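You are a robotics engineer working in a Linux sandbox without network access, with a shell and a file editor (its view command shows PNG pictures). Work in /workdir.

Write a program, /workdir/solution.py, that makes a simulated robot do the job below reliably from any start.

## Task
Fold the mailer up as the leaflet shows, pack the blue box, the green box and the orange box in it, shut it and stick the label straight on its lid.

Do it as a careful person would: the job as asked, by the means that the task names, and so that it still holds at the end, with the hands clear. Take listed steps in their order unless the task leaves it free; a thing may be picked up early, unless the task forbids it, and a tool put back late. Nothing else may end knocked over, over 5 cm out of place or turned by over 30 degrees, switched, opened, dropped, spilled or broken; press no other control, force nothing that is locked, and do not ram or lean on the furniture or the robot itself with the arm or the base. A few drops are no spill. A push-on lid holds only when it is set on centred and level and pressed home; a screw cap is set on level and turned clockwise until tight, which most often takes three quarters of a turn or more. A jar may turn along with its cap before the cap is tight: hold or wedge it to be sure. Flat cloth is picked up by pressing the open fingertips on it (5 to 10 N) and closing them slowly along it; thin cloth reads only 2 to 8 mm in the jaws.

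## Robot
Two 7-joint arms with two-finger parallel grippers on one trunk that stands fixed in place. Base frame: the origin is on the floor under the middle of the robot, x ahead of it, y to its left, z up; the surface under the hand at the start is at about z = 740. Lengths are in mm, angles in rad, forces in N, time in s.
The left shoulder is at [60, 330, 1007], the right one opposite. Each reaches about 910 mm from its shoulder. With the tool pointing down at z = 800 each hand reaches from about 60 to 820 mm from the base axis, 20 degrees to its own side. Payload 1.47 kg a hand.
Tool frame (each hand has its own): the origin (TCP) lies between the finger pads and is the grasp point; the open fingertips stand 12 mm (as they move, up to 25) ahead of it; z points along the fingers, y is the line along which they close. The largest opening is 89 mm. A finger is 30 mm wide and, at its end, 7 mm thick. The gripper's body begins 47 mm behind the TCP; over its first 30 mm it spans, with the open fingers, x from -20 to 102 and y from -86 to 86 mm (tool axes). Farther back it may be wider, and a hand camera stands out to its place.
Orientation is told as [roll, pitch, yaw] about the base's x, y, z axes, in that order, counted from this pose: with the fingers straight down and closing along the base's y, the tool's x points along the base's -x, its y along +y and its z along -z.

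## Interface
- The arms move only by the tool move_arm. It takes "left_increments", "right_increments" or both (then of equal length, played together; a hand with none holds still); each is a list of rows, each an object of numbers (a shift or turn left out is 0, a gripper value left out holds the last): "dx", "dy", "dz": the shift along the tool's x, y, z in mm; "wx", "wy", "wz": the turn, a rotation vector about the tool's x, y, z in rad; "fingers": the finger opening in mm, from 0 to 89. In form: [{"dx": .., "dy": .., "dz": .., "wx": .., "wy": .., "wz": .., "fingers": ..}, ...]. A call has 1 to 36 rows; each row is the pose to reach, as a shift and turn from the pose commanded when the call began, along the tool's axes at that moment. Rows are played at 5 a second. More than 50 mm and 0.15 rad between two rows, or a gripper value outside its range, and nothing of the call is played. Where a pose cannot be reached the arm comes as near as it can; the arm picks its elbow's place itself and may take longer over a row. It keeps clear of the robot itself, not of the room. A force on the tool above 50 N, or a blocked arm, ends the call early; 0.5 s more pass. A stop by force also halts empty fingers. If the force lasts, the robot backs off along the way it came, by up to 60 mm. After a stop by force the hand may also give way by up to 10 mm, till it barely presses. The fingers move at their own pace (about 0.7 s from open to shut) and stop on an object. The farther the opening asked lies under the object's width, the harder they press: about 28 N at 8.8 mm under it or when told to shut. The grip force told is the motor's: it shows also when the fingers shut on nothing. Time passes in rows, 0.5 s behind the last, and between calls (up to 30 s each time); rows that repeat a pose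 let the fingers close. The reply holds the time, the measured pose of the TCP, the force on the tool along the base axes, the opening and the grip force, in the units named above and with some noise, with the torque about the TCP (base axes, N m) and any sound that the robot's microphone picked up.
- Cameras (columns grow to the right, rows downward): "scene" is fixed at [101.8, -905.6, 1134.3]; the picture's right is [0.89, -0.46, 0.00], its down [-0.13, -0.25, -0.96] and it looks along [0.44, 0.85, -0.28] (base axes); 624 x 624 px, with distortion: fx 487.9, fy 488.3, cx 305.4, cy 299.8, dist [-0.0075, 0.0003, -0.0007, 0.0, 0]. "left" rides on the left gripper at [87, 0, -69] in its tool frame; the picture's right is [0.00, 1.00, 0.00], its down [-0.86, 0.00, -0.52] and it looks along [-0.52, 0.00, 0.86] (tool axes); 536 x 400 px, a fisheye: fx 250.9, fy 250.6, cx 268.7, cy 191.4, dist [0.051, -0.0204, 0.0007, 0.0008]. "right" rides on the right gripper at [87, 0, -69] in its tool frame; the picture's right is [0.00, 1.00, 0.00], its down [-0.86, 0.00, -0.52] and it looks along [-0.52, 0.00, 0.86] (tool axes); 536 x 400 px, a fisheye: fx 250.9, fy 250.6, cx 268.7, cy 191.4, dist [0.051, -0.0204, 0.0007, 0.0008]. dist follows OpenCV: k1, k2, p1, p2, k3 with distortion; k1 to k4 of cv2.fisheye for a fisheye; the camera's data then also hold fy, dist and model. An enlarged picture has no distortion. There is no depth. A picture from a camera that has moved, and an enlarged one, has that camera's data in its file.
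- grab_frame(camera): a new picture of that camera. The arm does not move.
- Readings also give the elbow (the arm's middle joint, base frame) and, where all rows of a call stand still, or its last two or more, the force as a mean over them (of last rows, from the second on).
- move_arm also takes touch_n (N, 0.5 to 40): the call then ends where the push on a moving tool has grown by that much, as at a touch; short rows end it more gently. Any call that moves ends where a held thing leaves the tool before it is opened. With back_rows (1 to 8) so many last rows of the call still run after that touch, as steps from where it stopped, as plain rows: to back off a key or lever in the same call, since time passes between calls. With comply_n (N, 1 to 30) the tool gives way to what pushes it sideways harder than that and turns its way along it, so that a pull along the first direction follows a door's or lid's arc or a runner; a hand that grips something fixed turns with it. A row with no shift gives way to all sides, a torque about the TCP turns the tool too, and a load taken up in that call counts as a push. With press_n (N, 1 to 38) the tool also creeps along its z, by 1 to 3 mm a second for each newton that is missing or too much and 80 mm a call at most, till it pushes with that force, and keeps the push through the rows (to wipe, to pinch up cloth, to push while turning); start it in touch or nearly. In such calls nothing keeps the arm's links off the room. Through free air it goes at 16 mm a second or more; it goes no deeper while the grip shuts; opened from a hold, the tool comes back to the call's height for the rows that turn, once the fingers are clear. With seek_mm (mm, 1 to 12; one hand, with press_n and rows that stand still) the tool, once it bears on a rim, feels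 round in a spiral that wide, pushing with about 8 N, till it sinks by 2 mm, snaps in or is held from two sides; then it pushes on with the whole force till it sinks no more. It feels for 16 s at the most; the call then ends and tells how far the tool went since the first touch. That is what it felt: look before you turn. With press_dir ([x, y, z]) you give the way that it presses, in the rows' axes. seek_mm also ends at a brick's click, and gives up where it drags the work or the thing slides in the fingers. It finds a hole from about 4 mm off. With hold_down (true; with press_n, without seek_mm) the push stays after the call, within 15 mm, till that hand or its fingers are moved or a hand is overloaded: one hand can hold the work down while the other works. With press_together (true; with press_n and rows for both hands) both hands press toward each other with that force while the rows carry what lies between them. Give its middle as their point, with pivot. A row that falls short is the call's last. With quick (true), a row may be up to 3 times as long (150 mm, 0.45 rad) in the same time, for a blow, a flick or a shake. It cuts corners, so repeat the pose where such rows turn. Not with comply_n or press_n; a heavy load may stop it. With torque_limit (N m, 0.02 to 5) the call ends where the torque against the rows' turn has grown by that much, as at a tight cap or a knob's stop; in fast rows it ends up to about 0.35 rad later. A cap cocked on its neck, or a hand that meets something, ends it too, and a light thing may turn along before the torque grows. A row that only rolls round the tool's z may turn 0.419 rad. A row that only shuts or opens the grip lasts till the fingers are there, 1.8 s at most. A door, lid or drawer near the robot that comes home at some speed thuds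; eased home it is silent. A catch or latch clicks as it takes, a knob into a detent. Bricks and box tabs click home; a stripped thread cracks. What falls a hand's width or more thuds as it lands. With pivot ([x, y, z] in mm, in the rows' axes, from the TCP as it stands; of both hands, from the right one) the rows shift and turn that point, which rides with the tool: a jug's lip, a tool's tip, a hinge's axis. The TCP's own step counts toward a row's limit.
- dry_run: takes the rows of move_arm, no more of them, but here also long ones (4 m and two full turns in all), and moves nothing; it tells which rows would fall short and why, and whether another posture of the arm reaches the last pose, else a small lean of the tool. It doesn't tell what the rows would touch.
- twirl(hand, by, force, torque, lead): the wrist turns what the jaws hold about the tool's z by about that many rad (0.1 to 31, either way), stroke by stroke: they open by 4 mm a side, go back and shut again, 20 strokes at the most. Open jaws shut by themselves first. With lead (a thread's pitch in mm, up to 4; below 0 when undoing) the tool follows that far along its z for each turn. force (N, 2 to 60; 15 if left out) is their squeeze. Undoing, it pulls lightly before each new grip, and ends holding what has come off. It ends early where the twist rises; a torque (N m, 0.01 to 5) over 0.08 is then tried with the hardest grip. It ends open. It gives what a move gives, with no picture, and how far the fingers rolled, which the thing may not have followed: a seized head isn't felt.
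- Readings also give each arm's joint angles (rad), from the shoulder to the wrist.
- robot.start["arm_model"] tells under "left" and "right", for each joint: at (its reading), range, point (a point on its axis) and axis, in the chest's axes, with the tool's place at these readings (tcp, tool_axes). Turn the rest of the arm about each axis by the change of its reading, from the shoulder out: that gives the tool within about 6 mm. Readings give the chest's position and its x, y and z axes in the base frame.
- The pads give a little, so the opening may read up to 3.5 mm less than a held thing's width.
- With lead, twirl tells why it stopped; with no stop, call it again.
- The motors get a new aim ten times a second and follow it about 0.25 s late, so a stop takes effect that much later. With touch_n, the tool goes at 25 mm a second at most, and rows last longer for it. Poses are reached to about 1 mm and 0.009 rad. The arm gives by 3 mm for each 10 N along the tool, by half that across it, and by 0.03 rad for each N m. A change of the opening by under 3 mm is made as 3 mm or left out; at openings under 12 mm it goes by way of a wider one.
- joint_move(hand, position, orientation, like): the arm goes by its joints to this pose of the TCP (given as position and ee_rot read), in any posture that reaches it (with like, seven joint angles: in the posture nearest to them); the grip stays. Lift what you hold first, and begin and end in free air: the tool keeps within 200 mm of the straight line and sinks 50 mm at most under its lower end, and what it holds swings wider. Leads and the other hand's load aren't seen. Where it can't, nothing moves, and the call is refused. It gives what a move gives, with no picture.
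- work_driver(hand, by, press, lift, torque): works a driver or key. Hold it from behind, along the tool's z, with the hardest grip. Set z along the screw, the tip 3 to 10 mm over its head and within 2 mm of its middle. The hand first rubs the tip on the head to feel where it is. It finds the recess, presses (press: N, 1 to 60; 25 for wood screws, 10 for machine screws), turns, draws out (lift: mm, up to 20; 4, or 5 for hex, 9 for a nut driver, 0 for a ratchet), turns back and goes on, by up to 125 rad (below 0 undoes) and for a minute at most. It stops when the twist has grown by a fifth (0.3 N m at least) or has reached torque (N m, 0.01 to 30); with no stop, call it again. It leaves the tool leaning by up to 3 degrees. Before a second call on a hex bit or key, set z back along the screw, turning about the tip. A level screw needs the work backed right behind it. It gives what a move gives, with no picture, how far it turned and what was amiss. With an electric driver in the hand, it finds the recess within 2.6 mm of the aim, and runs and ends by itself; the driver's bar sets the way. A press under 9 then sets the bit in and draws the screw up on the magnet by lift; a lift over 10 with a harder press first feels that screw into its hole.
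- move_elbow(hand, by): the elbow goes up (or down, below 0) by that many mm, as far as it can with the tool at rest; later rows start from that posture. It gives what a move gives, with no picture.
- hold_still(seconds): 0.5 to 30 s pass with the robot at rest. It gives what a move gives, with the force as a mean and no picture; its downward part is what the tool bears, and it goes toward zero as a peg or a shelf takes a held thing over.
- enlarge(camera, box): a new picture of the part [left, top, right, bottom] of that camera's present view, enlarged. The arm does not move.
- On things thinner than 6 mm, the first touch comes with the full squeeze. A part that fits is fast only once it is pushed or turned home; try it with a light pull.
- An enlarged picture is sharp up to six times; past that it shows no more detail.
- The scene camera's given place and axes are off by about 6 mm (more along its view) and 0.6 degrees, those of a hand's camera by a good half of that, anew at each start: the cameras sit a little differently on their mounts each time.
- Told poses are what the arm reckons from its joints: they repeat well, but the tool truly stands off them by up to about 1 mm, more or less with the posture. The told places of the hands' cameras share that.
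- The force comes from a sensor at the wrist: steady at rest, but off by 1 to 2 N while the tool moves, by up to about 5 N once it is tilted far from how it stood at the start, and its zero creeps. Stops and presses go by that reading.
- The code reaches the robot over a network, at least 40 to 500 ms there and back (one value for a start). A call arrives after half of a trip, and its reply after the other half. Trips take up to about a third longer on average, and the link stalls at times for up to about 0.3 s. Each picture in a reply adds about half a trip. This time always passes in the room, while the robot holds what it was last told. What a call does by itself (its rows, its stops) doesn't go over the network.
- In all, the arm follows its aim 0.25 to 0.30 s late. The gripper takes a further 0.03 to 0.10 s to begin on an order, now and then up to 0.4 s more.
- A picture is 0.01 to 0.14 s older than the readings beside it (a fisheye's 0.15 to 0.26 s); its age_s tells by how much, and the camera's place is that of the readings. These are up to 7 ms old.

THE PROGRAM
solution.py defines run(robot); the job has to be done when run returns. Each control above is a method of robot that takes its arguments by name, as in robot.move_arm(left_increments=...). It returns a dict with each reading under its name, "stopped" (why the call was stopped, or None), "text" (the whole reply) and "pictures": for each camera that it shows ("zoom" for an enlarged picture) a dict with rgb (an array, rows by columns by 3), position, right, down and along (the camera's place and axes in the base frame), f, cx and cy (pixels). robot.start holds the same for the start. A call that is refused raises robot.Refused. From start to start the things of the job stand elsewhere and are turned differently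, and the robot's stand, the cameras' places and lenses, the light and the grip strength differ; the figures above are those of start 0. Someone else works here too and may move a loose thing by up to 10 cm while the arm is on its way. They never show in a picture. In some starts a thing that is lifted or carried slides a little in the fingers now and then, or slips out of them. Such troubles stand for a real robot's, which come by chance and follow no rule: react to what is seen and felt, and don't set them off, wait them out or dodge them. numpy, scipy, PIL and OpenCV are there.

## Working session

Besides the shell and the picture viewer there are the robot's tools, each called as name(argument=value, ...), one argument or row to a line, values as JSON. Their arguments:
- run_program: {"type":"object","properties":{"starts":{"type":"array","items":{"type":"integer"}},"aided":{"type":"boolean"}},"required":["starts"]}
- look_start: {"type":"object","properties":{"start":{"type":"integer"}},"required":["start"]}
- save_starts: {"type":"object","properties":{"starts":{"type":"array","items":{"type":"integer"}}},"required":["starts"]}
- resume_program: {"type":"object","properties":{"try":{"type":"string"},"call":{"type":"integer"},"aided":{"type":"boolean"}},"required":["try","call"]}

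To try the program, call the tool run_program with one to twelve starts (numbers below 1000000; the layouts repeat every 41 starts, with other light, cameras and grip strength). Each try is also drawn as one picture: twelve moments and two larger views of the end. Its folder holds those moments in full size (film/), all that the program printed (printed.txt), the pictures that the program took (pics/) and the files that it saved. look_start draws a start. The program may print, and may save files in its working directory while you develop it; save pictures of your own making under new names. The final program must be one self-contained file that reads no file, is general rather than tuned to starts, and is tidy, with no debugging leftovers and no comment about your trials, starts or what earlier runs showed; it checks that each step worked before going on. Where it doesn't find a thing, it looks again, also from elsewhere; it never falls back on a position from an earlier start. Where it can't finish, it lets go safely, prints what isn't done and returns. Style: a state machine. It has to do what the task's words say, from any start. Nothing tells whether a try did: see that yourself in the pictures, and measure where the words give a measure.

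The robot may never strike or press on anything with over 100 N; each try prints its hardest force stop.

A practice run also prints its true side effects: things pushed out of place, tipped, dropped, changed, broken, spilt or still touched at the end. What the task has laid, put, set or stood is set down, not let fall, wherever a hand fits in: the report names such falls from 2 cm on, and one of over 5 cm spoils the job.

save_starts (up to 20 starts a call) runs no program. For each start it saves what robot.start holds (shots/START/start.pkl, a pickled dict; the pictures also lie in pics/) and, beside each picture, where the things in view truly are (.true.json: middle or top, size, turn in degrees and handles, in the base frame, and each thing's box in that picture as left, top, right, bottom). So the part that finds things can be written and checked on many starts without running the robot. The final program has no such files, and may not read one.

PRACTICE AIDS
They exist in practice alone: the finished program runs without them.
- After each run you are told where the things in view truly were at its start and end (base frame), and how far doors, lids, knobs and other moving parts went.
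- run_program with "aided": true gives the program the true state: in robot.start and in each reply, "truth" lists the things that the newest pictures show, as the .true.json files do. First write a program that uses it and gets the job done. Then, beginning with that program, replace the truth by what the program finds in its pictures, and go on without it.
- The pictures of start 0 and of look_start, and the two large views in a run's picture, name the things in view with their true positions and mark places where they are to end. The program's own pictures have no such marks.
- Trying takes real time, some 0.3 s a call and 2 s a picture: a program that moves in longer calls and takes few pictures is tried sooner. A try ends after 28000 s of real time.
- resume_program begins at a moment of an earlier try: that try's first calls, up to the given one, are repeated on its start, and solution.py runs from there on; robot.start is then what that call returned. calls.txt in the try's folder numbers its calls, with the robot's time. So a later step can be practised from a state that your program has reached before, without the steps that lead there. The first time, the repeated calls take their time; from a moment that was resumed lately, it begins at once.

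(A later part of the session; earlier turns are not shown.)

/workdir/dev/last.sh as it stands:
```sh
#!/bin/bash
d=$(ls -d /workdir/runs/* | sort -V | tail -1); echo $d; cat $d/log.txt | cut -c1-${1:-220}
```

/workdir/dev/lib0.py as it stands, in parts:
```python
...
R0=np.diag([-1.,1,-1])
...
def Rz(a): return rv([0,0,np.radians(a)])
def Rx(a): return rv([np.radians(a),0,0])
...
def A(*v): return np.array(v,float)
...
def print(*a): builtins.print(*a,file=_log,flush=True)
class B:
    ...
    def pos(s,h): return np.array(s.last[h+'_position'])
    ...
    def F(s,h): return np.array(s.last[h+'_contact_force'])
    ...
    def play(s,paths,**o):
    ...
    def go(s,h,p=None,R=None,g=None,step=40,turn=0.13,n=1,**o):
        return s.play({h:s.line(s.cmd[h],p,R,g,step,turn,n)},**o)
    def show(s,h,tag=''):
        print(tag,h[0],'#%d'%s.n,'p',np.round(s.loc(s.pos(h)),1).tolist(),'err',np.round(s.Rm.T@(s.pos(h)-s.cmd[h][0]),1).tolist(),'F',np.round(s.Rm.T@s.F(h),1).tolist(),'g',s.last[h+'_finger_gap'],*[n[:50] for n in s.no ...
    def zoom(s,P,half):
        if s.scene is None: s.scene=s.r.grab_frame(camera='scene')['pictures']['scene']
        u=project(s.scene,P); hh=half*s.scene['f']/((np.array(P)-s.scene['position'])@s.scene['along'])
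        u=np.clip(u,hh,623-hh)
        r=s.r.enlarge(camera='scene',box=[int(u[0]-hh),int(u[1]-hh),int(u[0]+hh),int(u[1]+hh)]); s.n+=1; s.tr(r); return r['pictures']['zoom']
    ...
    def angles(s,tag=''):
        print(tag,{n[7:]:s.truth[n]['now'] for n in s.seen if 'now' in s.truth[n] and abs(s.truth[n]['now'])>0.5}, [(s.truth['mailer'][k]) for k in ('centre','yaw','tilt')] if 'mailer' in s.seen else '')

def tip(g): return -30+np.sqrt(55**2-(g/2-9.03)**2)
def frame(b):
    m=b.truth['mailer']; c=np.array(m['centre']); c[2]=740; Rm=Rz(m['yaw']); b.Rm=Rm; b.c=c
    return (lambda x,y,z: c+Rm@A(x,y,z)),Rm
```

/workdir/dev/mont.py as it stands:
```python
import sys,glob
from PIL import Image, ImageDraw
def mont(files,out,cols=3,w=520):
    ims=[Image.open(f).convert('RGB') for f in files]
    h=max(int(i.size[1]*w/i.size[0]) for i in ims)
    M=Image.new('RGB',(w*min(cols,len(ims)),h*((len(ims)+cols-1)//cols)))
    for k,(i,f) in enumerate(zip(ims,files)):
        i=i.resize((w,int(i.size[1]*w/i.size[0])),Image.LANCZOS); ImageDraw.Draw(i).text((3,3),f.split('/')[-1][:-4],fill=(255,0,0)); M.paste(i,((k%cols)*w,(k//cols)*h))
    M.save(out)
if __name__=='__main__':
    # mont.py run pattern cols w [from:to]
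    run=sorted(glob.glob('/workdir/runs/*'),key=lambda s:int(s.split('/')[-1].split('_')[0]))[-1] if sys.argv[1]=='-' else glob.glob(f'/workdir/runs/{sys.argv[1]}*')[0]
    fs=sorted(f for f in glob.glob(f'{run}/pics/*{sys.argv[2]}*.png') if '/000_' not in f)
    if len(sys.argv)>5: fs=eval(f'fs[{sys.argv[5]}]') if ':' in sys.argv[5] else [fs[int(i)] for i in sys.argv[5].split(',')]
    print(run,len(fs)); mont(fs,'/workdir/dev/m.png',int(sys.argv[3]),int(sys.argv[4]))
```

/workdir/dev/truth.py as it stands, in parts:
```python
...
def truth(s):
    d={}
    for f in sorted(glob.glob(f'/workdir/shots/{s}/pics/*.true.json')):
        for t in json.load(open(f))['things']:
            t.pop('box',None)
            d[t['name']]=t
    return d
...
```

View /workdir/dev/m.png

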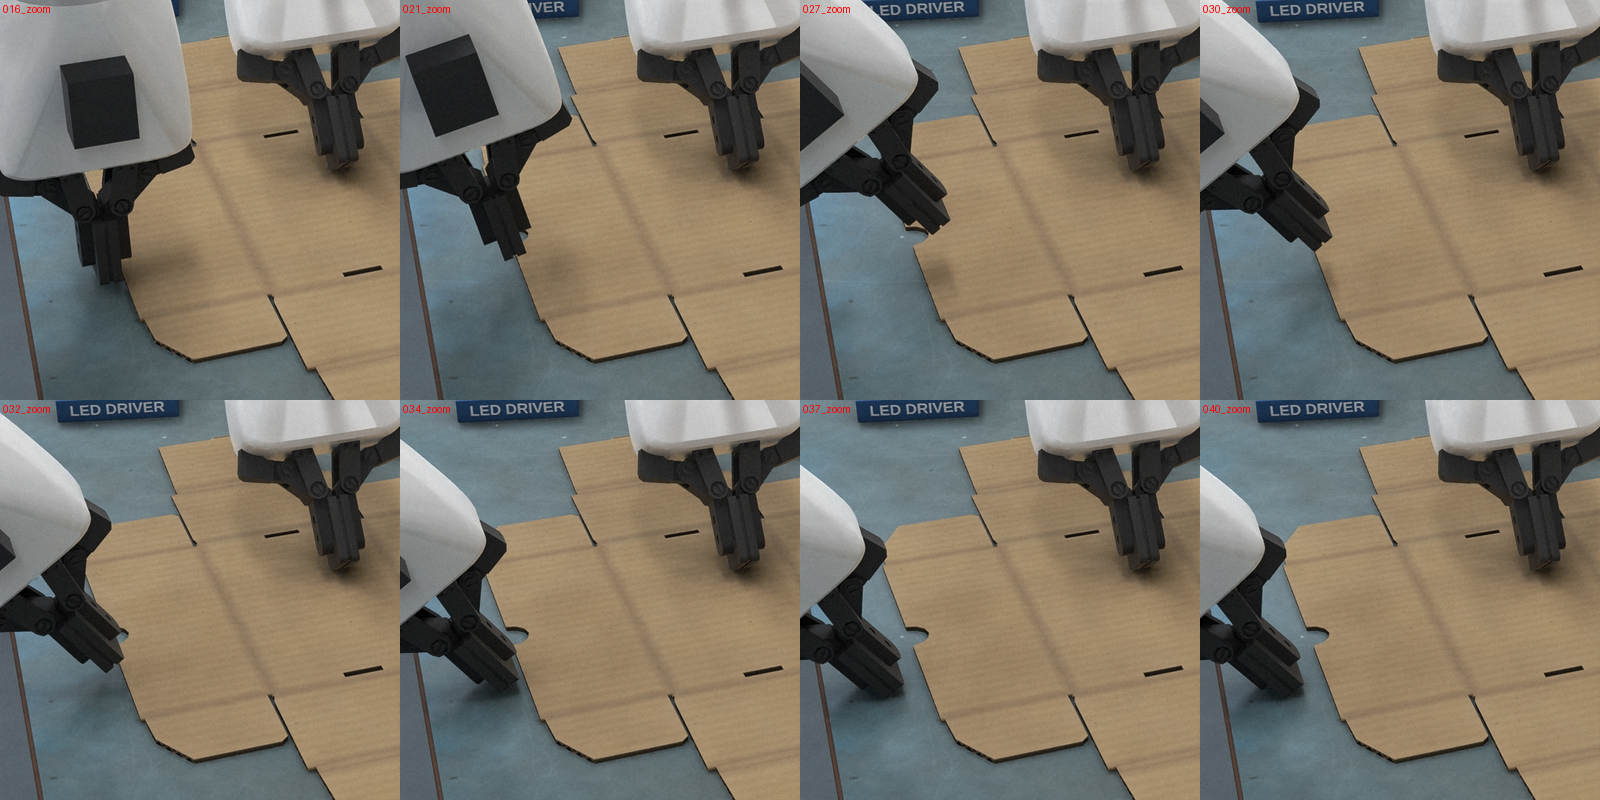

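```bash
cd /workdir; cat > dev/e2.py <<'EOF'
def run(robot):
    b=B(robot); M,Rm=frame(b); Rm0=Rm@Rz(90)   # robot-like axes: x to lid, y to left
    b.go('right',M(200,0,200),R0,0)
    RL=Rm0@Rx(-35)@Rz(90)@R0
    b.go('left',M(-20,20,100),RL,0)
    b.go('left',M(-20,20,15)-RL[:,2]*24)
    b.go('left',n=5,press_n=30,press_dir=list(RL.T@A(0,0,-1)),hold_down=True); b.show('left','hold')
    RR=Rm0@Rz(-90)@R0
    X=45
    b.go('right',M(X,-140,100),RR,0)
    b.go('right',M(X,-135,30))
    b.go('right',M(X,-135,20),step=1.5,touch_n=1.5); b.show('right','table')
    z=b.pos('right')[2]-740+0.1
    b.go('right',M(X,-135,z))
    b.go('right',n=6,press_n=9,press_dir=list(RR.T@Rm@A(0,1,0))); b.show('right','edge')
    p=b.loc(b.pos('right')); L=71
    def pose(th,tilt,slide,pre):
        t=np.radians(th); R=Rm@Rx(tilt)@Rm.T@RR
        e=A(X,p[1]+6+L*(1-np.cos(t)),z-24+2+L*np.sin(t))+pre*A(0,np.cos(t),-np.sin(t))
        return [M(*e)+Rm@Rx(tilt)@A(0,-6,22-slide),R,None]
    for th,tilt,slide,pre in ((2,0,0,1),(5,0,0,1),(10,0,0,1),(15,5,0,1),(20,12,0,1),(25,20,0,1),(30,28,1,1),(35,35,2.5,1),(40,35,5,0.5)):
        b.go('right',*pose(th,tilt,slide,pre),n=3); b.show('right',(th,tilt))
        if th in (5,20,40): b.zoom(M(40,-90,30),110); b.angles()
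    for th in (30,20,12):
        b.go('right',*pose(th,35,5,-3 if th>15 else -20),n=3); b.show('right',th)
        b.zoom(M(40,-90,30),110); b.angles()
    robot.hold_still(seconds=10); b.zoom(M(40,-90,30),110); b.angles()
EOF
cat dev/lib0.py dev/e2.py > solution.py
```

```text
(no output)
```

run_program(
  starts=[12],
  aided=true,
)

```text
start 12: the program ran to its end; ended at 49 s after 29 calls; force stops 0; side effects: sp mailer is still touched; picture: runs/007_start12/film.png
truly, at the start (base frame, mm): mailer middle [434.0, 20.0, 741.0], turned -87.0 degrees; blue box middle [360.0, 339.0, 748.0], turned -10.0 degrees; mailer inside top [438.0, 20.0, 743.0], turned -87.0 degrees; green box middle [389.0, 405.0, 748.0], turned 3.0 degrees; orange box middle [527.0, 235.0, 748.0], turned -66.0 degrees; label middle [474.0, -331.0, 800.0], turned -63.0 degrees; mailer left inner wall middle [422.0, 225.0, 741.0], turned to -0.0 degrees (shut 90.0, open 0.0); mailer left wall top middle [424.0, 187.0, 741.0], turned to -0.0 degrees (shut 90.0, open 0.0); mailer left outer wall middle [427.0, 149.0, 741.0], turned to -0.0 degrees (shut 90.0, open 0.0); mailer left back ear middle [513.0, 137.0, 741.0], turned to 0.0 degrees (shut 90.0, open 0.0); mailer left front ear middle [342.0, 128.0, 741.0], turned to -0.0 degrees (shut 90.0, open 0.0); mailer left lid wing middle [599.0, 137.0, 741.0], turned to 0.0 degrees (shut 90.0, open 0.0); mailer right front ear middle [354.0, -98.0, 741.0], turned to -0.0 degrees (shut 90.0, open 0.0); mailer right outer wall middle [441.0, -109.0, 741.0], turned to -0.0 degrees (shut 90.0, open 0.0); mailer back wall middle [521.0, 25.0, 741.0], turned to -0.0 degrees (shut 90.0, open 0.0); mailer front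 wall middle [347.0, 15.0, 741.0], turned to 0.0 degrees (shut 90.0, open 0.0)
truly, at the end (base frame, mm): mailer middle [435.0, 19.0, 741.0], turned -87.0 degrees; blue box middle [360.0, 339.0, 748.0], turned -10.0 degrees; mailer inside top [439.0, 19.0, 743.0], turned -87.0 degrees; green box middle [389.0, 405.0, 748.0], turned 3.0 degrees; orange box middle [527.0, 235.0, 748.0], turned -66.0 degrees; label middle [474.0, -331.0, 800.0], turned -63.0 degrees; mailer back wall middle [522.0, 24.0, 741.0], turned to 0.0 degrees (shut 90.0, open 0.0); mailer front wall middle [348.0, 15.0, 741.0], turned to 0.0 degrees (shut 90.0, open 0.0); mailer right front ear middle [355.0, -98.0, 742.0], turned to 0.0 degrees (shut 90.0, open 0.0); mailer left outer wall middle [428.0, 148.0, 742.0], turned to 0.0 degrees (shut 90.0, open 0.0); mailer left back ear middle [514.0, 136.0, 742.0], turned to 0.0 degrees (shut 90.0, open 0.0); mailer left front ear middle [343.0, 127.0, 742.0], turned to 0.0 degrees (shut 90.0, open 0.0); mailer left wall top middle [426.0, 187.0, 742.0], turned to -0.0 degrees (shut 90.0, open 0.0); mailer lid middle [607.0, 28.0, 742.0], turned to -0.0 degrees (shut 90.0, open 0.0); mailer right back ear middle [526.0, -89.0, 742.0], turned to 0.0 degrees (shut 90.0, open 0.0); mailer right outer wall middle [442.0, -110.0, 741.0], turned to 0.0 degrees (shut 90.0, open 0.0)
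truly, parts that move: mailer left inner wall turns from 90 (shut) to 0 (open) degrees: -0 at the start, -0 to -0 on the way, -0 at the end; mailer left wall top turns from 90 (shut) to 0 (open) degrees: -0 at the start, -0 to -0 on the way, -0 at the end; mailer left outer wall turns from 90 (shut) to 0 (open) degrees: -0 at the start, -0 to -0 on the way, 0 at the end; mailer left back ear turns from 90 (shut) to 0 (open) degrees: 0 at the start, 0 to 0 on the way, 0 at the end; mailer left front ear turns from 90 (shut) to 0 (open) degrees: -0 at the start, -0 to -0 on the way, 0 at the end; mailer left lid wing turns from 90 (shut) to 0 (open) degrees: 0 at the start, 0 to 0 on the way, 0 at the end; mailer right front ear turns from 90 (shut) to 0 (open) degrees: -0 at the start, -0 to -0 on the way, 0 at the end; mailer right outer wall turns from 90 (shut) to 0 (open) degrees: -0 at the start, -0 to -0 on the way, 0 at the end
```

```bash
cd /workdir; dev/last.sh; python3 dev/mont.py - zoom 4 300
```

```text
/workdir/runs/007_start12
hold l #4 p [-33.6, 20.3, 30.8] err [0.0, 0.0, 0.0] F [-6.1, -10.2, 30.3] g 0.0
table r #7 p [44.8, -134.7, 24.1] err [0.0, 0.0, 0.0] F [-0.0, -0.2, 0.0] g 0.0 stopped in row 6 (right hand): the force on the to
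edge r #9 p [44.2, -120.5, 27.0] err [0.0, 0.0, 0.0] F [0.7, -4.0, 6.4] g 0.0
(2, 0) r #10 p [44.9, -119.1, 27.2] err [-0.1, 0.3, 0.6] F [-0.8, -3.0, 6.2] g 0.0
(5, 0) r #11 p [45.9, -119.2, 27.3] err [0.9, 0.0, -3.0] F [0.1, -0.1, -0.1] g 0.0
 {} [[434.0, 20.0, 741.0], -87.0, 0]
(10, 0) r #13 p [46.1, -118.4, 33.9] err [1.1, 0.0, -2.5] F [0.4, -0.3, 0.0] g 0.0
(15, 5) r #14 p [46.4, -120.0, 38.2] err [1.4, -1.0, -3.5] F [0.3, -0.2, 0.0] g 0.0
(20, 12) r #15 p [46.0, -120.6, 43.1] err [1.0, -0.9, -3.3] F [0.3, 0.3, -0.1] g 0.0
 {} [[434.0, 19.0, 741.0], -87.0, 0]
(25, 20) r #17 p [45.8, -120.4, 47.6] err [0.8, -0.3, -2.8] F [0.2, -0.3, 0.0] g 0.0
(30, 28) r #18 p [46.1, -120.3, 49.9] err [1.1, -1.0, -3.0] F [-0.0, -0.4, -0.4] g 0.0
(35, 35) r #19 p [45.9, -117.5, 52.2] err [0.9, -0.5, -2.7] F [0.3, -0.2, -0.1] g 0.0
(40, 35) r #20 p [45.9, -112.5, 55.2] err [0.9, -0.3, -2.8] F [0.4, -0.5, -0.3] g 0.0
 {} [[434.0, 19.0, 741.0], -87.0, 0]
30 r #22 p [46.7, -123.1, 47.0] err [1.7, -0.9, -2.7] F [0.2, -0.0, -0.2] g 0.0
 {} [[434.0, 19.0, 741.0], -87.0, 0]
20 r #24 p [46.3, -128.3, 35.1] err [1.3, -0.6, -2.9] F [0.2, -0.2, -0.1] g 0.0
 {} [[434.0, 19.0, 741.0], -87.0, 0]
12 r #26 p [46.2, -147.8, 28.7] err [1.2, -0.7, -2.9] F [-0.1, 0.0, 0.0] g 0.0
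 {} [[434.0, 19.0, 741.0], -87.0, 0]
 {} [[435.0, 19.0, 741.0], -87.0, 0]
/workdir/runs/007_start12 7
```

View /workdir/dev/m.png

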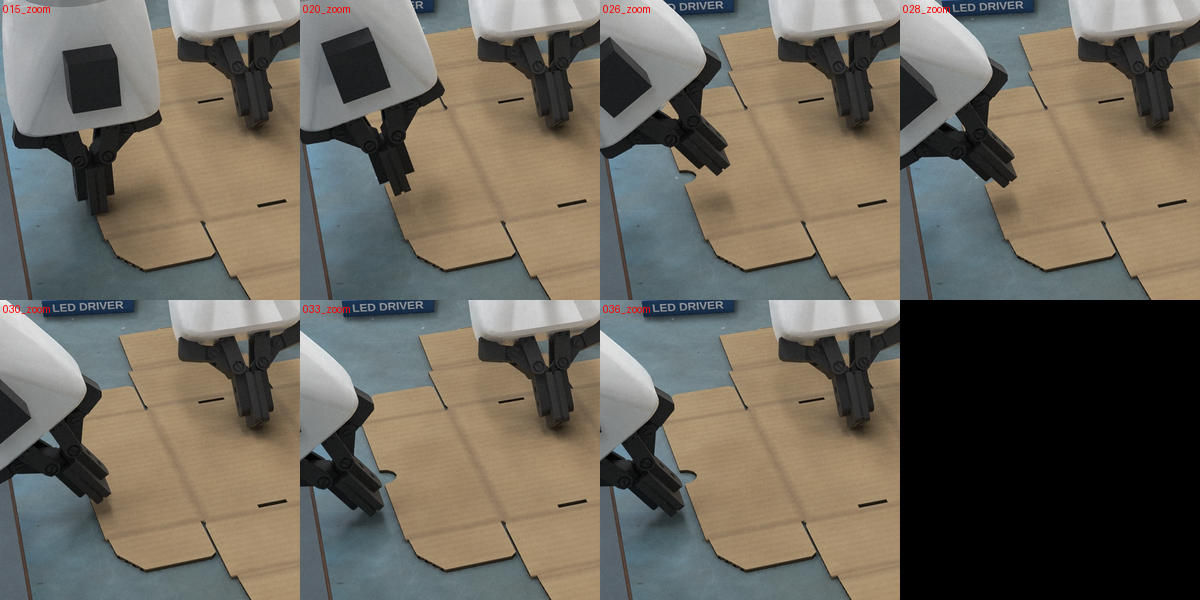

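```bash
cd /workdir; cat > dev/e2.py <<'EOF'
def run(robot):
    b=B(robot); M,Rm=frame(b); Rm0=Rm@Rz(90)   # robot-like axes: x to lid, y to left
    b.go('right',M(200,0,200),R0,0)
    RL=Rm0@Rx(-35)@Rz(90)@R0
    b.go('left',M(-20,20,100),RL,0)
    b.go('left',M(-20,20,15)-RL[:,2]*24)
    b.go('left',n=5,press_n=30,press_dir=list(RL.T@A(0,0,-1)),hold_down=True); b.show('left','hold')
    RR=Rm0@Rz(-90)@R0; G=40; X=45; L=71
    def at(y,z,tilt):  # pose for outer pad's tip corner
        Q=Rm@Rx(tilt)
        return M(X,y,z)+Q@A(0,G/2,tip(G)),Q@Rm.T@RR
    b.go('right',*at(-128,80,7),G)
    b.go('right',*at(-128,6,7))
    b.go('right',*at(-128,-3,7),step=1.5,touch_n=1.5); b.show('right','table')
    z=b.loc(b.pos('right'))[2]-b.loc(at(0,0,7)[0])[2]; print(z)
    b.go('right',*at(-128,z,7))
    for y in (-124,-123,-122,-121,-120.3):
        b.go('right',*at(y,z,7),n=2); b.show('right',y)
    def pose(th,tilt,slide,pre):
        t=np.radians(th)
        return at(-51.5-(L-pre)*np.cos(t)+slide*np.sin(np.radians(tilt)),z+(L-pre)*np.sin(t)-slide*np.cos(np.radians(tilt)),tilt)
    for th,tilt,slide,pre in ((2,7,0,2),(5,7,0,2),(10,7,0,2),(15,7,0,2),(20,10,0,2),(25,14,0,2),(30,18,0,2),(35,22,1,1.5),(40,25,3,1)):
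        b.go('right',*pose(th,tilt,slide,pre),n=3); b.show('right',(th,tilt))
        if th in (5,20,40): b.zoom(M(40,-90,30),110); b.angles()
    for th in (30,20,12):
        b.go('right',*pose(th,25,5,-3 if th>15 else -12),n=3); b.show('right',th)
        b.zoom(M(40,-90,30),110); b.angles()
    robot.hold_still(seconds=10); b.zoom(M(40,-90,30),110); b.angles()
EOF
cat dev/lib0.py dev/e2.py > solution.py
```

```text
(no output)
```

run_program(
  starts=[12],
  aided=true,
)

```text
start 12: the program ran to its end; ended at 51 s after 33 calls; force stops 0; side effects: sp mailer is still touched; picture: runs/008_start12/film.png
truly, at the start (base frame, mm): mailer middle [434.0, 20.0, 741.0], turned -87.0 degrees; blue box middle [360.0, 339.0, 748.0], turned -10.0 degrees; mailer inside top [438.0, 20.0, 743.0], turned -87.0 degrees; green box middle [389.0, 405.0, 748.0], turned 3.0 degrees; orange box middle [527.0, 235.0, 748.0], turned -66.0 degrees; label middle [474.0, -331.0, 800.0], turned -63.0 degrees; mailer left inner wall middle [422.0, 225.0, 741.0], turned to -0.0 degrees (shut 90.0, open 0.0); mailer left wall top middle [424.0, 187.0, 741.0], turned to -0.0 degrees (shut 90.0, open 0.0); mailer left outer wall middle [427.0, 149.0, 741.0], turned to -0.0 degrees (shut 90.0, open 0.0); mailer left back ear middle [513.0, 137.0, 741.0], turned to 0.0 degrees (shut 90.0, open 0.0); mailer left front ear middle [342.0, 128.0, 741.0], turned to -0.0 degrees (shut 90.0, open 0.0); mailer left lid wing middle [599.0, 137.0, 741.0], turned to 0.0 degrees (shut 90.0, open 0.0); mailer right front ear middle [354.0, -98.0, 741.0], turned to -0.0 degrees (shut 90.0, open 0.0); mailer right outer wall middle [441.0, -109.0, 741.0], turned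 to -0.0 degrees (shut 90.0, open 0.0); mailer back wall middle [521.0, 25.0, 741.0], turned to -0.0 degrees (shut 90.0, open 0.0); mailer front wall middle [347.0, 15.0, 741.0], turned to 0.0 degrees (shut 90.0, open 0.0)
truly, at the end (base frame, mm): mailer middle [435.0, 19.0, 741.0], turned -87.0 degrees; blue box middle [360.0, 339.0, 748.0], turned -10.0 degrees; mailer inside top [439.0, 19.0, 743.0], turned -87.0 degrees; green box middle [389.0, 405.0, 748.0], turned 3.0 degrees; orange box middle [527.0, 235.0, 748.0], turned -66.0 degrees; label middle [474.0, -331.0, 800.0], turned -63.0 degrees; mailer front wall middle [348.0, 14.0, 742.0], turned to 0.6 degrees (shut 90.0, open 0.0); mailer back wall middle [522.0, 24.0, 741.0], turned to 0.0 degrees (shut 90.0, open 0.0); mailer right front ear middle [356.0, -98.0, 742.0], turned to -0.0 degrees (shut 90.0, open 0.0); mailer left outer wall middle [428.0, 148.0, 742.0], turned to 0.0 degrees (shut 90.0, open 0.0); mailer left back ear middle [514.0, 136.0, 742.0], turned to 0.0 degrees (shut 90.0, open 0.0); mailer left front ear middle [343.0, 127.0, 742.0], turned to 0.0 degrees (shut 90.0, open 0.0); mailer left wall top middle [426.0, 187.0, 742.0], turned to -0.0 degrees (shut 90.0, open 0.0); mailer right outer wall middle [442.0, -110.0, 741.0], turned to 0.0 degrees (shut 90.0, open 0.0); mailer lid middle [607.0, 28.0, 742.0], turned to -0.0 degrees (shut 90.0, open 0.0); mailer right back ear middle [526.0, -89.0, 742.0], turned to 0.0 degrees (shut 90.0, open 0.0)
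truly, parts that move: mailer left inner wall turns from 90 (shut) to 0 (open) degrees: -0 at the start, -0 to -0 on the way, -0 at the end; mailer left wall top turns from 90 (shut) to 0 (open) degrees: -0 at the start, -0 to -0 on the way, -0 at the end; mailer left outer wall turns from 90 (shut) to 0 (open) degrees: -0 at the start, -0 to -0 on the way, 0 at the end; mailer left back ear turns from 90 (shut) to 0 (open) degrees: 0 at the start, 0 to 0 on the way, 0 at the end; mailer left front ear turns from 90 (shut) to 0 (open) degrees: -0 at the start, -0 to -0 on the way, 0 at the end; mailer left lid wing turns from 90 (shut) to 0 (open) degrees: 0 at the start, 0 to 0 on the way, 0 at the end; mailer right front ear turns from 90 (shut) to 0 (open) degrees: -0 at the start, -0 to -0 on the way, -0 at the end; mailer right outer wall turns from 90 (shut) to 0 (open) degrees: -0 at the start, -0 to -0 on the way, 0 at the end
```

```bash
cd /workdir; dev/last.sh; python3 dev/mont.py - zoom 4 300
```

```text
/workdir/runs/008_start12
hold l #4 p [-33.6, 20.3, 30.8] err [0.0, 0.0, 0.0] F [-6.1, -10.2, 30.3] g 0.0
table r #7 p [44.9, -112.5, 26.5] err [0.0, 0.0, 0.0] F [-0.0, -0.2, -0.1] g 40.0 stopped in row 6 (right hand): the force on the to
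0.3458326456918712
-124 r #9 p [45.1, -106.2, 27.1] err [0.1, 0.9, 0.6] F [0.3, -0.0, -0.2] g 40.0
-123 r #10 p [44.3, -105.5, 27.1] err [-0.7, 0.6, 0.6] F [0.3, -0.1, -0.1] g 40.0
-122 r #11 p [45.1, -104.7, 26.8] err [0.1, 0.4, 0.3] F [0.2, -0.0, 0.0] g 40.0
-121 r #12 p [45.2, -104.0, 26.8] err [0.2, 0.1, 0.3] F [-0.7, -2.5, -0.1] g 40.3
-120.3 r #13 p [45.1, -103.7, 26.8] err [0.1, -0.3, 0.3] F [0.6, -3.9, 0.9] g 40.6
(2, 7) r #14 p [45.2, -103.9, 28.4] err [0.2, -0.4, -0.5] F [0.9, -2.4, -0.6] g 40.3
(5, 7) r #15 p [44.9, -103.5, 31.7] err [-0.1, -0.2, -0.8] F [-0.1, -3.4, -1.0] g 40.3
 {'front wall': 3.9} [[434.0, 19.0, 741.0], -87.0, 0]
(10, 7) r #17 p [45.0, -101.6, 38.8] err [0.0, 0.9, 0.3] F [-0.0, -0.1, -0.1] g 40.0
(15, 7) r #18 p [44.7, -100.3, 44.2] err [-0.3, 0.9, -0.2] F [0.1, -0.4, -0.1] g 40.0
(20, 10) r #19 p [45.1, -100.3, 51.4] err [0.1, 0.5, 0.4] F [0.2, -0.2, -0.2] g 40.0
 {'front wall': 0.6} [[434.0, 19.0, 741.0], -87.0, 0]
(25, 14) r #21 p [44.8, -99.9, 57.7] err [-0.2, 0.5, 0.2] F [0.1, -0.0, -0.2] g 40.0
(30, 18) r #22 p [45.0, -99.2, 63.8] err [-0.0, 0.4, 0.0] F [0.1, -0.1, -0.1] g 40.0
(35, 22) r #23 p [44.5, -97.7, 68.8] err [-0.5, 0.8, -0.1] F [-0.1, -0.3, 0.0] g 40.0
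(40, 25) r #24 p [45.5, -94.8, 72.9] err [0.5, 1.0, 0.2] F [-0.0, -0.2, -0.1] g 40.0
 {'front wall': 0.6} [[435.0, 19.0, 741.0], -87.0, 0]
30 r #26 p [45.5, -104.5, 62.7] err [0.5, 0.9, -0.2] F [-0.0, -0.2, -0.1] g 40.0
 {'front wall': 0.6} [[435.0, 19.0, 741.0], -87.0, 0]
20 r #28 p [45.4, -109.0, 51.6] err [0.4, 1.9, 0.4] F [0.3, -0.3, -0.2] g 40.0
 {'front wall': 0.6} [[435.0, 19.0, 741.0], -87.0, 0]
12 r #30 p [45.5, -120.6, 43.2] err [0.5, 1.9, 0.0] F [0.3, -0.0, -0.1] g 40.0
 {'front wall': 0.6} [[435.0, 19.0, 741.0], -87.0, 0]
 {'front wall': 0.6} [[435.0, 19.0, 741.0], -87.0, 0]
/workdir/runs/008_start12 7
```

View /workdir/dev/m.png

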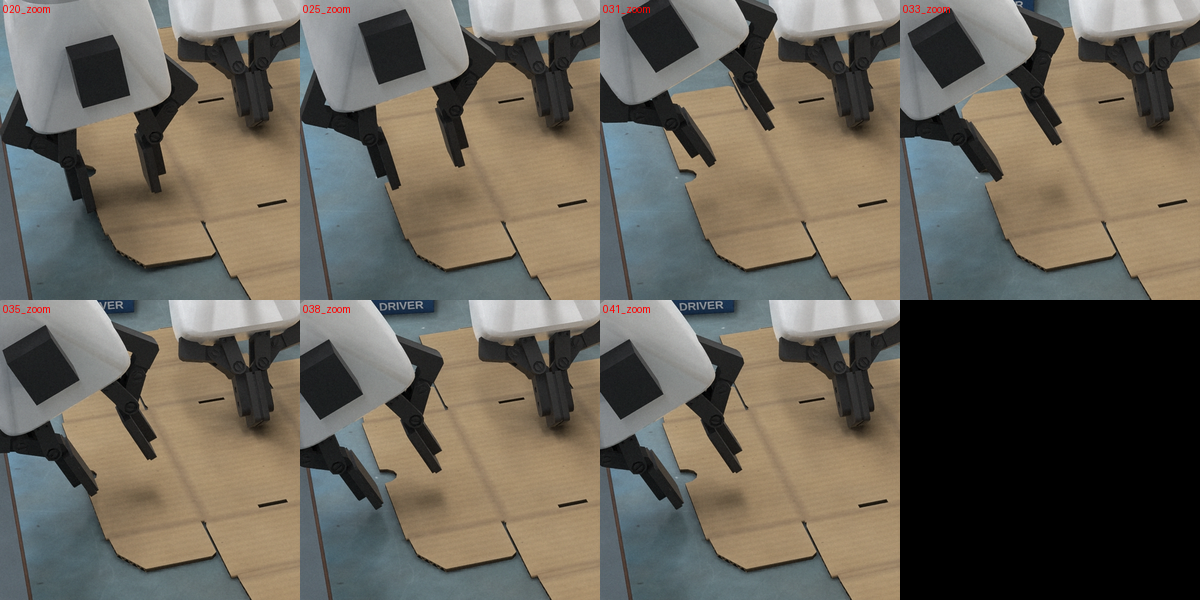

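```bash
cd /workdir; cat > dev/e2.py <<'EOF'
def run(robot):
    b=B(robot); M,Rm=frame(b); Rm0=Rm@Rz(90)   # robot-like axes: x to lid, y to left
    b.go('right',M(200,0,200),R0,0)
    RL=Rm0@Rx(-35)@Rz(90)@R0
    b.go('left',M(-20,20,100),RL,0)
    b.go('left',M(-20,20,15)-RL[:,2]*24)
    b.go('left',n=5,press_n=30,press_dir=list(RL.T@A(0,0,-1)),hold_down=True); b.show('left','hold')
    RR=Rm0@Rz(-90)@R0; G=40; X=30; L=71
    def at(y,z,tilt):  # pose for outer pad's tip corner
        Q=Rm@Rx(tilt)
        return [M(X,y,z)+Q@A(0,G/2,tip(G)),Q@Rm.T@RR,None]
    b.go('right',*at(-128,80,7)[:2],G)
    b.go('right',*at(-128,6,7))
    b.go('right',*at(-128,-3,7),step=1.5,touch_n=1.5); b.show('right','table')
    z=b.loc(b.pos('right'))[2]-b.loc(at(0,0,7)[0])[2]-0.5; print(z)
    def pose(th,tilt,slide,pre):
        t=np.radians(th)
        return at(-51.5-(L-pre)*np.cos(t)+slide*np.sin(np.radians(tilt)),z+(L-pre)*np.sin(t)-slide*np.cos(np.radians(tilt)),tilt)
    for pre in (3.5,5,7):
        b.go('right',*at(-128,z,7))
        b.go('right',*pose(0,7,0,pre),n=4); b.show('right',pre)
        b.play({'right':[pose(th,7,0,pre) for th in (2,4,7,10,12)]}); b.show('right')
        b.zoom(M(40,-90,30),110); b.angles()
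        if b.truth['mailer front wall']['now']>6: break
        b.go('right',*at(-128,10,7))
    for th,tilt,slide,pre in ((15,7,0,pre),(20,10,0,pre),(25,14,0,pre),(30,18,0,pre-1),(35,22,1,pre-2),(40,25,3,2)):
        b.go('right',*pose(th,tilt,slide,pre),n=2); b.show('right',(th,tilt))
        if th in (20,40): b.zoom(M(40,-90,30),110); b.angles()
    for th in (30,20,12):
        b.go('right',*pose(th,25,5,-3 if th>15 else -12),n=3); b.show('right',th)
        b.zoom(M(40,-90,30),110); b.angles()
    robot.hold_still(seconds=10); b.zoom(M(40,-90,30),110); b.angles()
EOF
cat dev/lib0.py dev/e2.py > solution.py
```

```text
(no output)
```

run_program(
  starts=[12],
  aided=true,
)

```text
start 12: the program ran to its end; ended at 49 s after 32 calls; force stops 0; side effects: sp mailer is still touched; picture: runs/009_start12/film.png
truly, at the start (base frame, mm): mailer middle [434.0, 20.0, 741.0], turned -87.0 degrees; blue box middle [360.0, 339.0, 748.0], turned -10.0 degrees; mailer inside top [438.0, 20.0, 743.0], turned -87.0 degrees; green box middle [389.0, 405.0, 748.0], turned 3.0 degrees; orange box middle [527.0, 235.0, 748.0], turned -66.0 degrees; label middle [474.0, -331.0, 800.0], turned -63.0 degrees; mailer left inner wall middle [422.0, 225.0, 741.0], turned to -0.0 degrees (shut 90.0, open 0.0); mailer left wall top middle [424.0, 187.0, 741.0], turned to -0.0 degrees (shut 90.0, open 0.0); mailer left outer wall middle [427.0, 149.0, 741.0], turned to -0.0 degrees (shut 90.0, open 0.0); mailer left back ear middle [513.0, 137.0, 741.0], turned to 0.0 degrees (shut 90.0, open 0.0); mailer left front ear middle [342.0, 128.0, 741.0], turned to -0.0 degrees (shut 90.0, open 0.0); mailer left lid wing middle [599.0, 137.0, 741.0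], turned to 0.0 degrees (shut 90.0, open 0.0); mailer right front ear middle [354.0, -98.0, 741.0], turned to -0.0 degrees (shut 90.0, open 0.0); mailer right outer wall middle [441.0, -109.0, 741.0], turned to -0.0 degrees (shut 90.0, open 0.0); mailer back wall middle [521.0, 25.0, 741.0], turned to -0.0 degrees (shut 90.0, open 0.0); mailer front wall middle [347.0, 15.0, 741.0], turned to 0.0 degrees (shut 90.0, open 0.0)
truly, at the end (base frame, mm): mailer middle [435.0, 19.0, 741.0], turned -87.0 degrees; blue box middle [360.0, 339.0, 748.0], turned -10.0 degrees; mailer inside top [439.0, 19.0, 743.0], turned -87.0 degrees; green box middle [389.0, 405.0, 748.0], turned 3.0 degrees; orange box middle [527.0, 235.0, 748.0], turned -66.0 degrees; label middle [474.0, -331.0, 800.0], turned -63.0 degrees; mailer front wall middle [348.0, 14.0, 741.0], turned to 0.0 degrees (shut 90.0, open 0.0); mailer back wall middle [522.0, 24.0, 741.0], turned to 0.0 degrees (shut 90.0, open 0.0); mailer right front ear middle [356.0, -98.0, 742.0], turned to 0.0 degrees (shut 90.0, open 0.0); mailer left outer wall middle [428.0, 148.0, 742.0], turned to 0.0 degrees (shut 90.0, open 0.0); mailer left back ear middle [514.0, 136.0, 742.0], turned to 0.0 degrees (shut 90.0, open 0.0); mailer left front ear middle [343.0, 127.0, 742.0], turned to 0.0 degrees (shut 90.0, open 0.0); mailer left wall top middle [426.0, 187.0, 742.0], turned to -0.0 degrees (shut 90.0, open 0.0); mailer lid middle [607.0, 29.0, 742.0], turned to -0.0 degrees (shut 90.0, open 0.0); mailer right back ear middle [527.0, -89.0, 742.0], turned to 0.0 degrees (shut 90.0, open 0.0); mailer right outer wall middle [442.0, -110.0, 741.0], turned to 0.0 degrees (shut 90.0, open 0.0)
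truly, parts that move: mailer left inner wall turns from 90 (shut) to 0 (open) degrees: -0 at the start, -0 to -0 on the way, -0 at the end; mailer left wall top turns from 90 (shut) to 0 (open) degrees: -0 at the start, -0 to -0 on the way, -0 at the end; mailer left outer wall turns from 90 (shut) to 0 (open) degrees: -0 at the start, -0 to -0 on the way, 0 at the end; mailer left back ear turns from 90 (shut) to 0 (open) degrees: 0 at the start, 0 to 0 on the way, 0 at the end; mailer left front ear turns from 90 (shut) to 0 (open) degrees: -0 at the start, -0 to -0 on the way, 0 at the end; mailer left lid wing turns from 90 (shut) to 0 (open) degrees: 0 at the start, 0 to 0 on the way, 0 at the end; mailer right front ear turns from 90 (shut) to 0 (open) degrees: -0 at the start, -0 to -0 on the way, 0 at the end; mailer right outer wall turns from 90 (shut) to 0 (open) degrees: -0 at the start, -0 to -0 on the way, 0 at the end
```

```bash
cd /workdir; dev/last.sh; python3 dev/mont.py - zoom 4 300
```

```text
/workdir/runs/009_start12
hold l #4 p [-33.9, 20.3, 30.8] err [0.0, 0.0, 0.0] F [-6.8, -11.4, 30.9] g 0.0
table r #7 p [30.1, -110.9, 26.7] err [0.0, 0.0, 0.0] F [-0.1, -0.2, 0.1] g 40.0 stopped in row 6 (right hand): the force on the to
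0.045832645691916696
3.5 r #9 p [30.2, -103.8, 26.5] err [0.2, -1.8, 0.3] F [1.2, -4.6, 4.5] g 40.6
 r #10 p [30.5, -100.3, 39.5] err [0.5, 0.3, -0.7] F [0.2, -0.3, -0.2] g 40.0
 {} [[434.0, 19.0, 741.0], -87.0, 0]
5 r #14 p [29.9, -103.0, 26.4] err [-0.1, -2.4, 0.2] F [-0.6, -6.4, 4.6] g 41.3
 r #15 p [30.5, -102.2, 37.0] err [0.5, -3.1, -2.9] F [-1.0, -4.5, -1.4] g 40.6
 {'front wall': 8.3} [[434.0, 19.0, 741.0], -87.0, 0]
(15, 7) r #17 p [30.5, -97.9, 42.7] err [0.5, 0.4, -0.6] F [0.2, -0.2, -0.3] g 40.0
(20, 10) r #18 p [30.2, -98.0, 48.9] err [0.2, -0.0, -0.7] F [0.1, -0.6, -0.2] g 40.0
 {} [[435.0, 19.0, 741.0], -87.0, 0]
(25, 14) r #20 p [29.6, -97.4, 55.6] err [-0.4, 0.3, -0.4] F [0.5, -0.3, -0.4] g 40.0
(30, 18) r #21 p [30.0, -98.1, 62.1] err [0.0, -0.2, -0.4] F [0.1, -0.1, -0.3] g 40.0
(35, 22) r #22 p [29.8, -97.2, 67.6] err [-0.2, 0.0, -0.2] F [0.1, -0.4, 0.0] g 40.0
(40, 25) r #23 p [30.2, -94.7, 71.4] err [0.2, 0.4, -0.4] F [0.1, -0.2, 0.0] g 40.0
 {} [[435.0, 19.0, 741.0], -87.0, 0]
30 r #25 p [29.5, -105.9, 62.1] err [-0.5, -0.4, -0.5] F [0.1, -0.2, 0.0] g 40.0
 {} [[435.0, 19.0, 741.0], -87.0, 0]
20 r #27 p [29.9, -110.8, 50.2] err [-0.1, 0.1, -0.7] F [0.1, -0.3, -0.2] g 40.0
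 {} [[435.0, 19.0, 741.0], -87.0, 0]
12 r #29 p [29.5, -122.6, 42.7] err [-0.5, -0.1, -0.2] F [0.2, -0.3, -0.1] g 40.0
 {} [[435.0, 19.0, 741.0], -87.0, 0]
 {} [[435.0, 19.0, 741.0], -87.0, 0]
/workdir/runs/009_start12 8
```

View /workdir/dev/m.png

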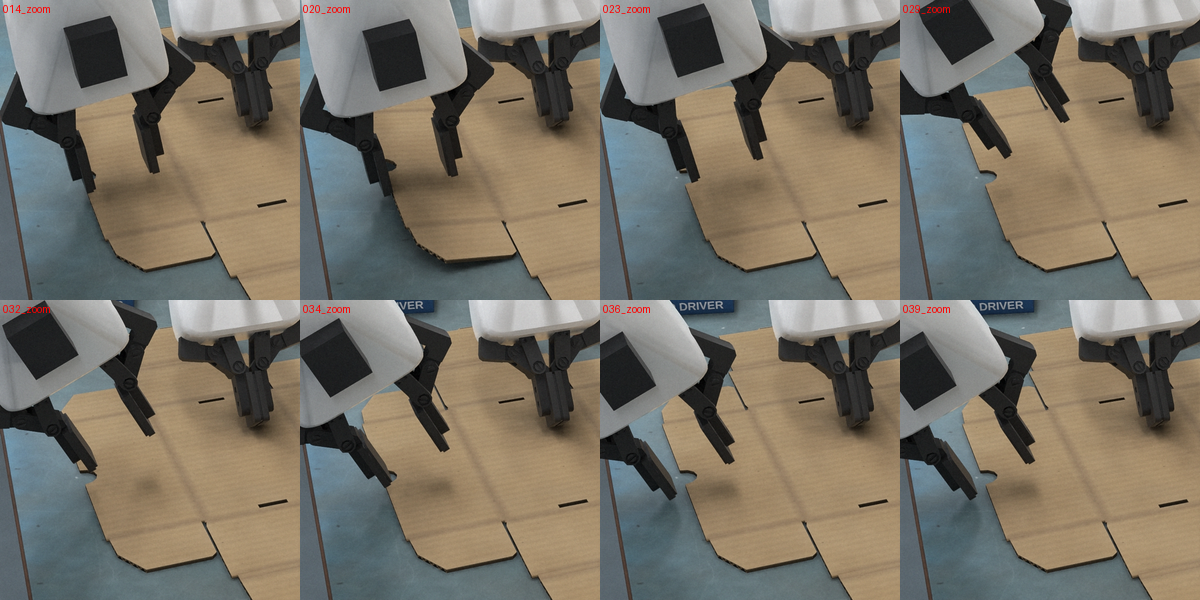

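```bash
cd /workdir; cat > dev/e2.py <<'EOF'
def run(robot):
    b=B(robot); M,Rm=frame(b); Rm0=Rm@Rz(90)   # robot-like axes: x to lid, y to left
    b.go('right',M(200,0,200),R0,0)
    RL=Rm0@Rx(-45)@Rz(90)@R0
    b.go('left',M(-10,35,100),RL,0)
    b.go('left',M(-10,35,18)-RL[:,2]*24)
    b.go('left',n=5,press_n=35,press_dir=list(RL.T@A(0,0,-1)),hold_down=True); b.show('left','hold')
    RR=Rm0@Rz(-90)@R0; G=70; X=45; L=71; T=3.5
    def at(y,z,tilt):  # pose for outer pad's tip corner
        Q=Rm@Rx(tilt)
        return [M(X,y,z)+Q@A(0,G/2,tip(G)),Q@Rm.T@RR,None]
    b.go('right',*at(-128,80,T)[:2],G)
    b.go('right',*at(-128,6,T))
    b.go('right',*at(-128,-3,T),step=1.5,touch_n=1.5); b.show('right','table')
    z=b.loc(b.pos('right'))[2]-b.loc(at(0,0,T)[0])[2]-0.5; print(z)
    def pose(th,tilt,slide,pre):
        t=np.radians(th)
        return at(-51.5-(L-pre)*np.cos(t)+slide*np.sin(np.radians(tilt)),z+(L-pre)*np.sin(t)-slide*np.cos(np.radians(tilt)),tilt)
    for pre in (7,10,13):
        b.go('right',*at(-128,z,T))
        b.go('right',*pose(0,T,0,pre),n=4); b.show('right',pre)
        for ths in ((2,4),(6,8),(10,12),(14,16),(18,20)):
            b.play({'right':[pose(th,T,0,pre) for th in ths]}); b.show('right',ths)
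            if abs(b.F('right')).max()<1: break
        b.zoom(M(40,-90,30),110); b.angles()
        if b.truth['mailer front wall']['now']>6: break
        b.go('right',*at(-128,10,T))
    for th,tilt,slide,pre in ((25,10,0,pre),(30,15,0,pre-1),(35,20,1,pre-2),(40,25,3,pre-3)):
        b.go('right',*pose(th,tilt,slide,pre),n=2); b.show('right',(th,tilt))
        if th in (30,40): b.zoom(M(40,-90,30),110); b.angles()
    for th in (30,20,12):
        b.go('right',*pose(th,25,5,-3 if th>15 else -12),n=3); b.show('right',th)
        b.zoom(M(40,-90,30),110); b.angles()
    robot.hold_still(seconds=10); b.zoom(M(40,-90,30),110); b.angles()
EOF
cat dev/lib0.py dev/e2.py > solution.py
```

```text
(no output)
```

run_program(
  starts=[12],
  aided=true,
)

```text
start 12: the program ran to its end; ended at 55 s after 38 calls; force stops 0; side effects: sp mailer is still touched; picture: runs/010_start12/film.png
truly, at the start (base frame, mm): mailer middle [434.0, 20.0, 741.0], turned -87.0 degrees; blue box middle [360.0, 339.0, 748.0], turned -10.0 degrees; mailer inside top [438.0, 20.0, 743.0], turned -87.0 degrees; green box middle [389.0, 405.0, 748.0], turned 3.0 degrees; orange box middle [527.0, 235.0, 748.0], turned -66.0 degrees; label middle [474.0, -331.0, 800.0], turned -63.0 degrees; mailer left inner wall middle [422.0, 225.0, 741.0], turned to -0.0 degrees (shut 90.0, open 0.0); mailer left wall top middle [424.0, 187.0, 741.0], turned to -0.0 degrees (shut 90.0, open 0.0); mailer left outer wall middle [427.0, 149.0, 741.0], turned to -0.0 degrees (shut 90.0, open 0.0); mailer left back ear middle [513.0, 137.0, 741.0], turned to 0.0 degrees (shut 90.0, open 0.0); mailer left front ear middle [342.0, 128.0, 741.0], turned to -0.0 degrees (shut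 90.0, open 0.0); mailer left lid wing middle [599.0, 137.0, 741.0], turned to 0.0 degrees (shut 90.0, open 0.0); mailer right front ear middle [354.0, -98.0, 741.0], turned to -0.0 degrees (shut 90.0, open 0.0); mailer right outer wall middle [441.0, -109.0, 741.0], turned to -0.0 degrees (shut 90.0, open 0.0); mailer back wall middle [521.0, 25.0, 741.0], turned to -0.0 degrees (shut 90.0, open 0.0); mailer front wall middle [347.0, 15.0, 741.0], turned to 0.0 degrees (shut 90.0, open 0.0)
truly, at the end (base frame, mm): mailer middle [438.0, 18.0, 741.0], turned -86.0 degrees; blue box middle [360.0, 339.0, 748.0], turned -10.0 degrees; mailer inside top [442.0, 18.0, 743.0], turned -86.0 degrees; green box middle [389.0, 405.0, 748.0], turned 3.0 degrees; orange box middle [527.0, 235.0, 748.0], turned -66.0 degrees; label middle [474.0, -331.0, 800.0], turned -63.0 degrees; mailer front wall middle [352.0, 11.0, 747.0], turned to 9.1 degrees (shut 90.0, open 0.0); mailer back wall middle [525.0, 24.0, 741.0], turned to 0.0 degrees (shut 90.0, open 0.0); mailer right front ear middle [361.0, -101.0, 747.0], turned to 0.0 degrees (shut 90.0, open 0.0); mailer left back ear middle [515.0, 137.0, 742.0], turned to 0.1 degrees (shut 90.0, open 0.0); mailer left outer wall middle [428.0, 146.0, 742.0], turned to 0.1 degrees (shut 90.0, open 0.0); mailer lid middle [610.0, 31.0, 742.0], turned to -0.0 degrees (shut 90.0, open 0.0); mailer left wall top middle [425.0, 185.0, 742.0], turned to -0.0 degrees (shut 90.0, open 0.0); mailer right outer wall middle [447.0, -111.0, 742.0], turned to 0.0 degrees (shut 90.0, open 0.0); mailer right back ear middle [531.0, -88.0, 742.0], turned to 0.0 degrees (shut 90.0, open 0.0); mailer left front ear middle [344.0, 124.0, 747.0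], turned to 0.0 degrees (shut 90.0, open 0.0)
truly, parts that move: mailer left inner wall turns from 90 (shut) to 0 (open) degrees: -0 at the start, -0 to -0 on the way, -0 at the end; mailer left wall top turns from 90 (shut) to 0 (open) degrees: -0 at the start, -0 to -0 on the way, -0 at the end; mailer left outer wall turns from 90 (shut) to 0 (open) degrees: -0 at the start, -0 to 0.1 on the way, 0.1 at the end; mailer left back ear turns from 90 (shut) to 0 (open) degrees: 0 at the start, 0 to 0.1 on the way, 0.1 at the end; mailer left front ear turns from 90 (shut) to 0 (open) degrees: -0 at the start, -0 to -0 on the way, 0 at the end; mailer left lid wing turns from 90 (shut) to 0 (open) degrees: 0 at the start, 0 to 0 on the way, -0 at the end; mailer right front ear turns from 90 (shut) to 0 (open) degrees: -0 at the start, -0 to -0 on the way, 0 at the end; mailer right outer wall turns from 90 (shut) to 0 (open) degrees: -0 at the start, -0 to -0 on the way, 0 at the end
```

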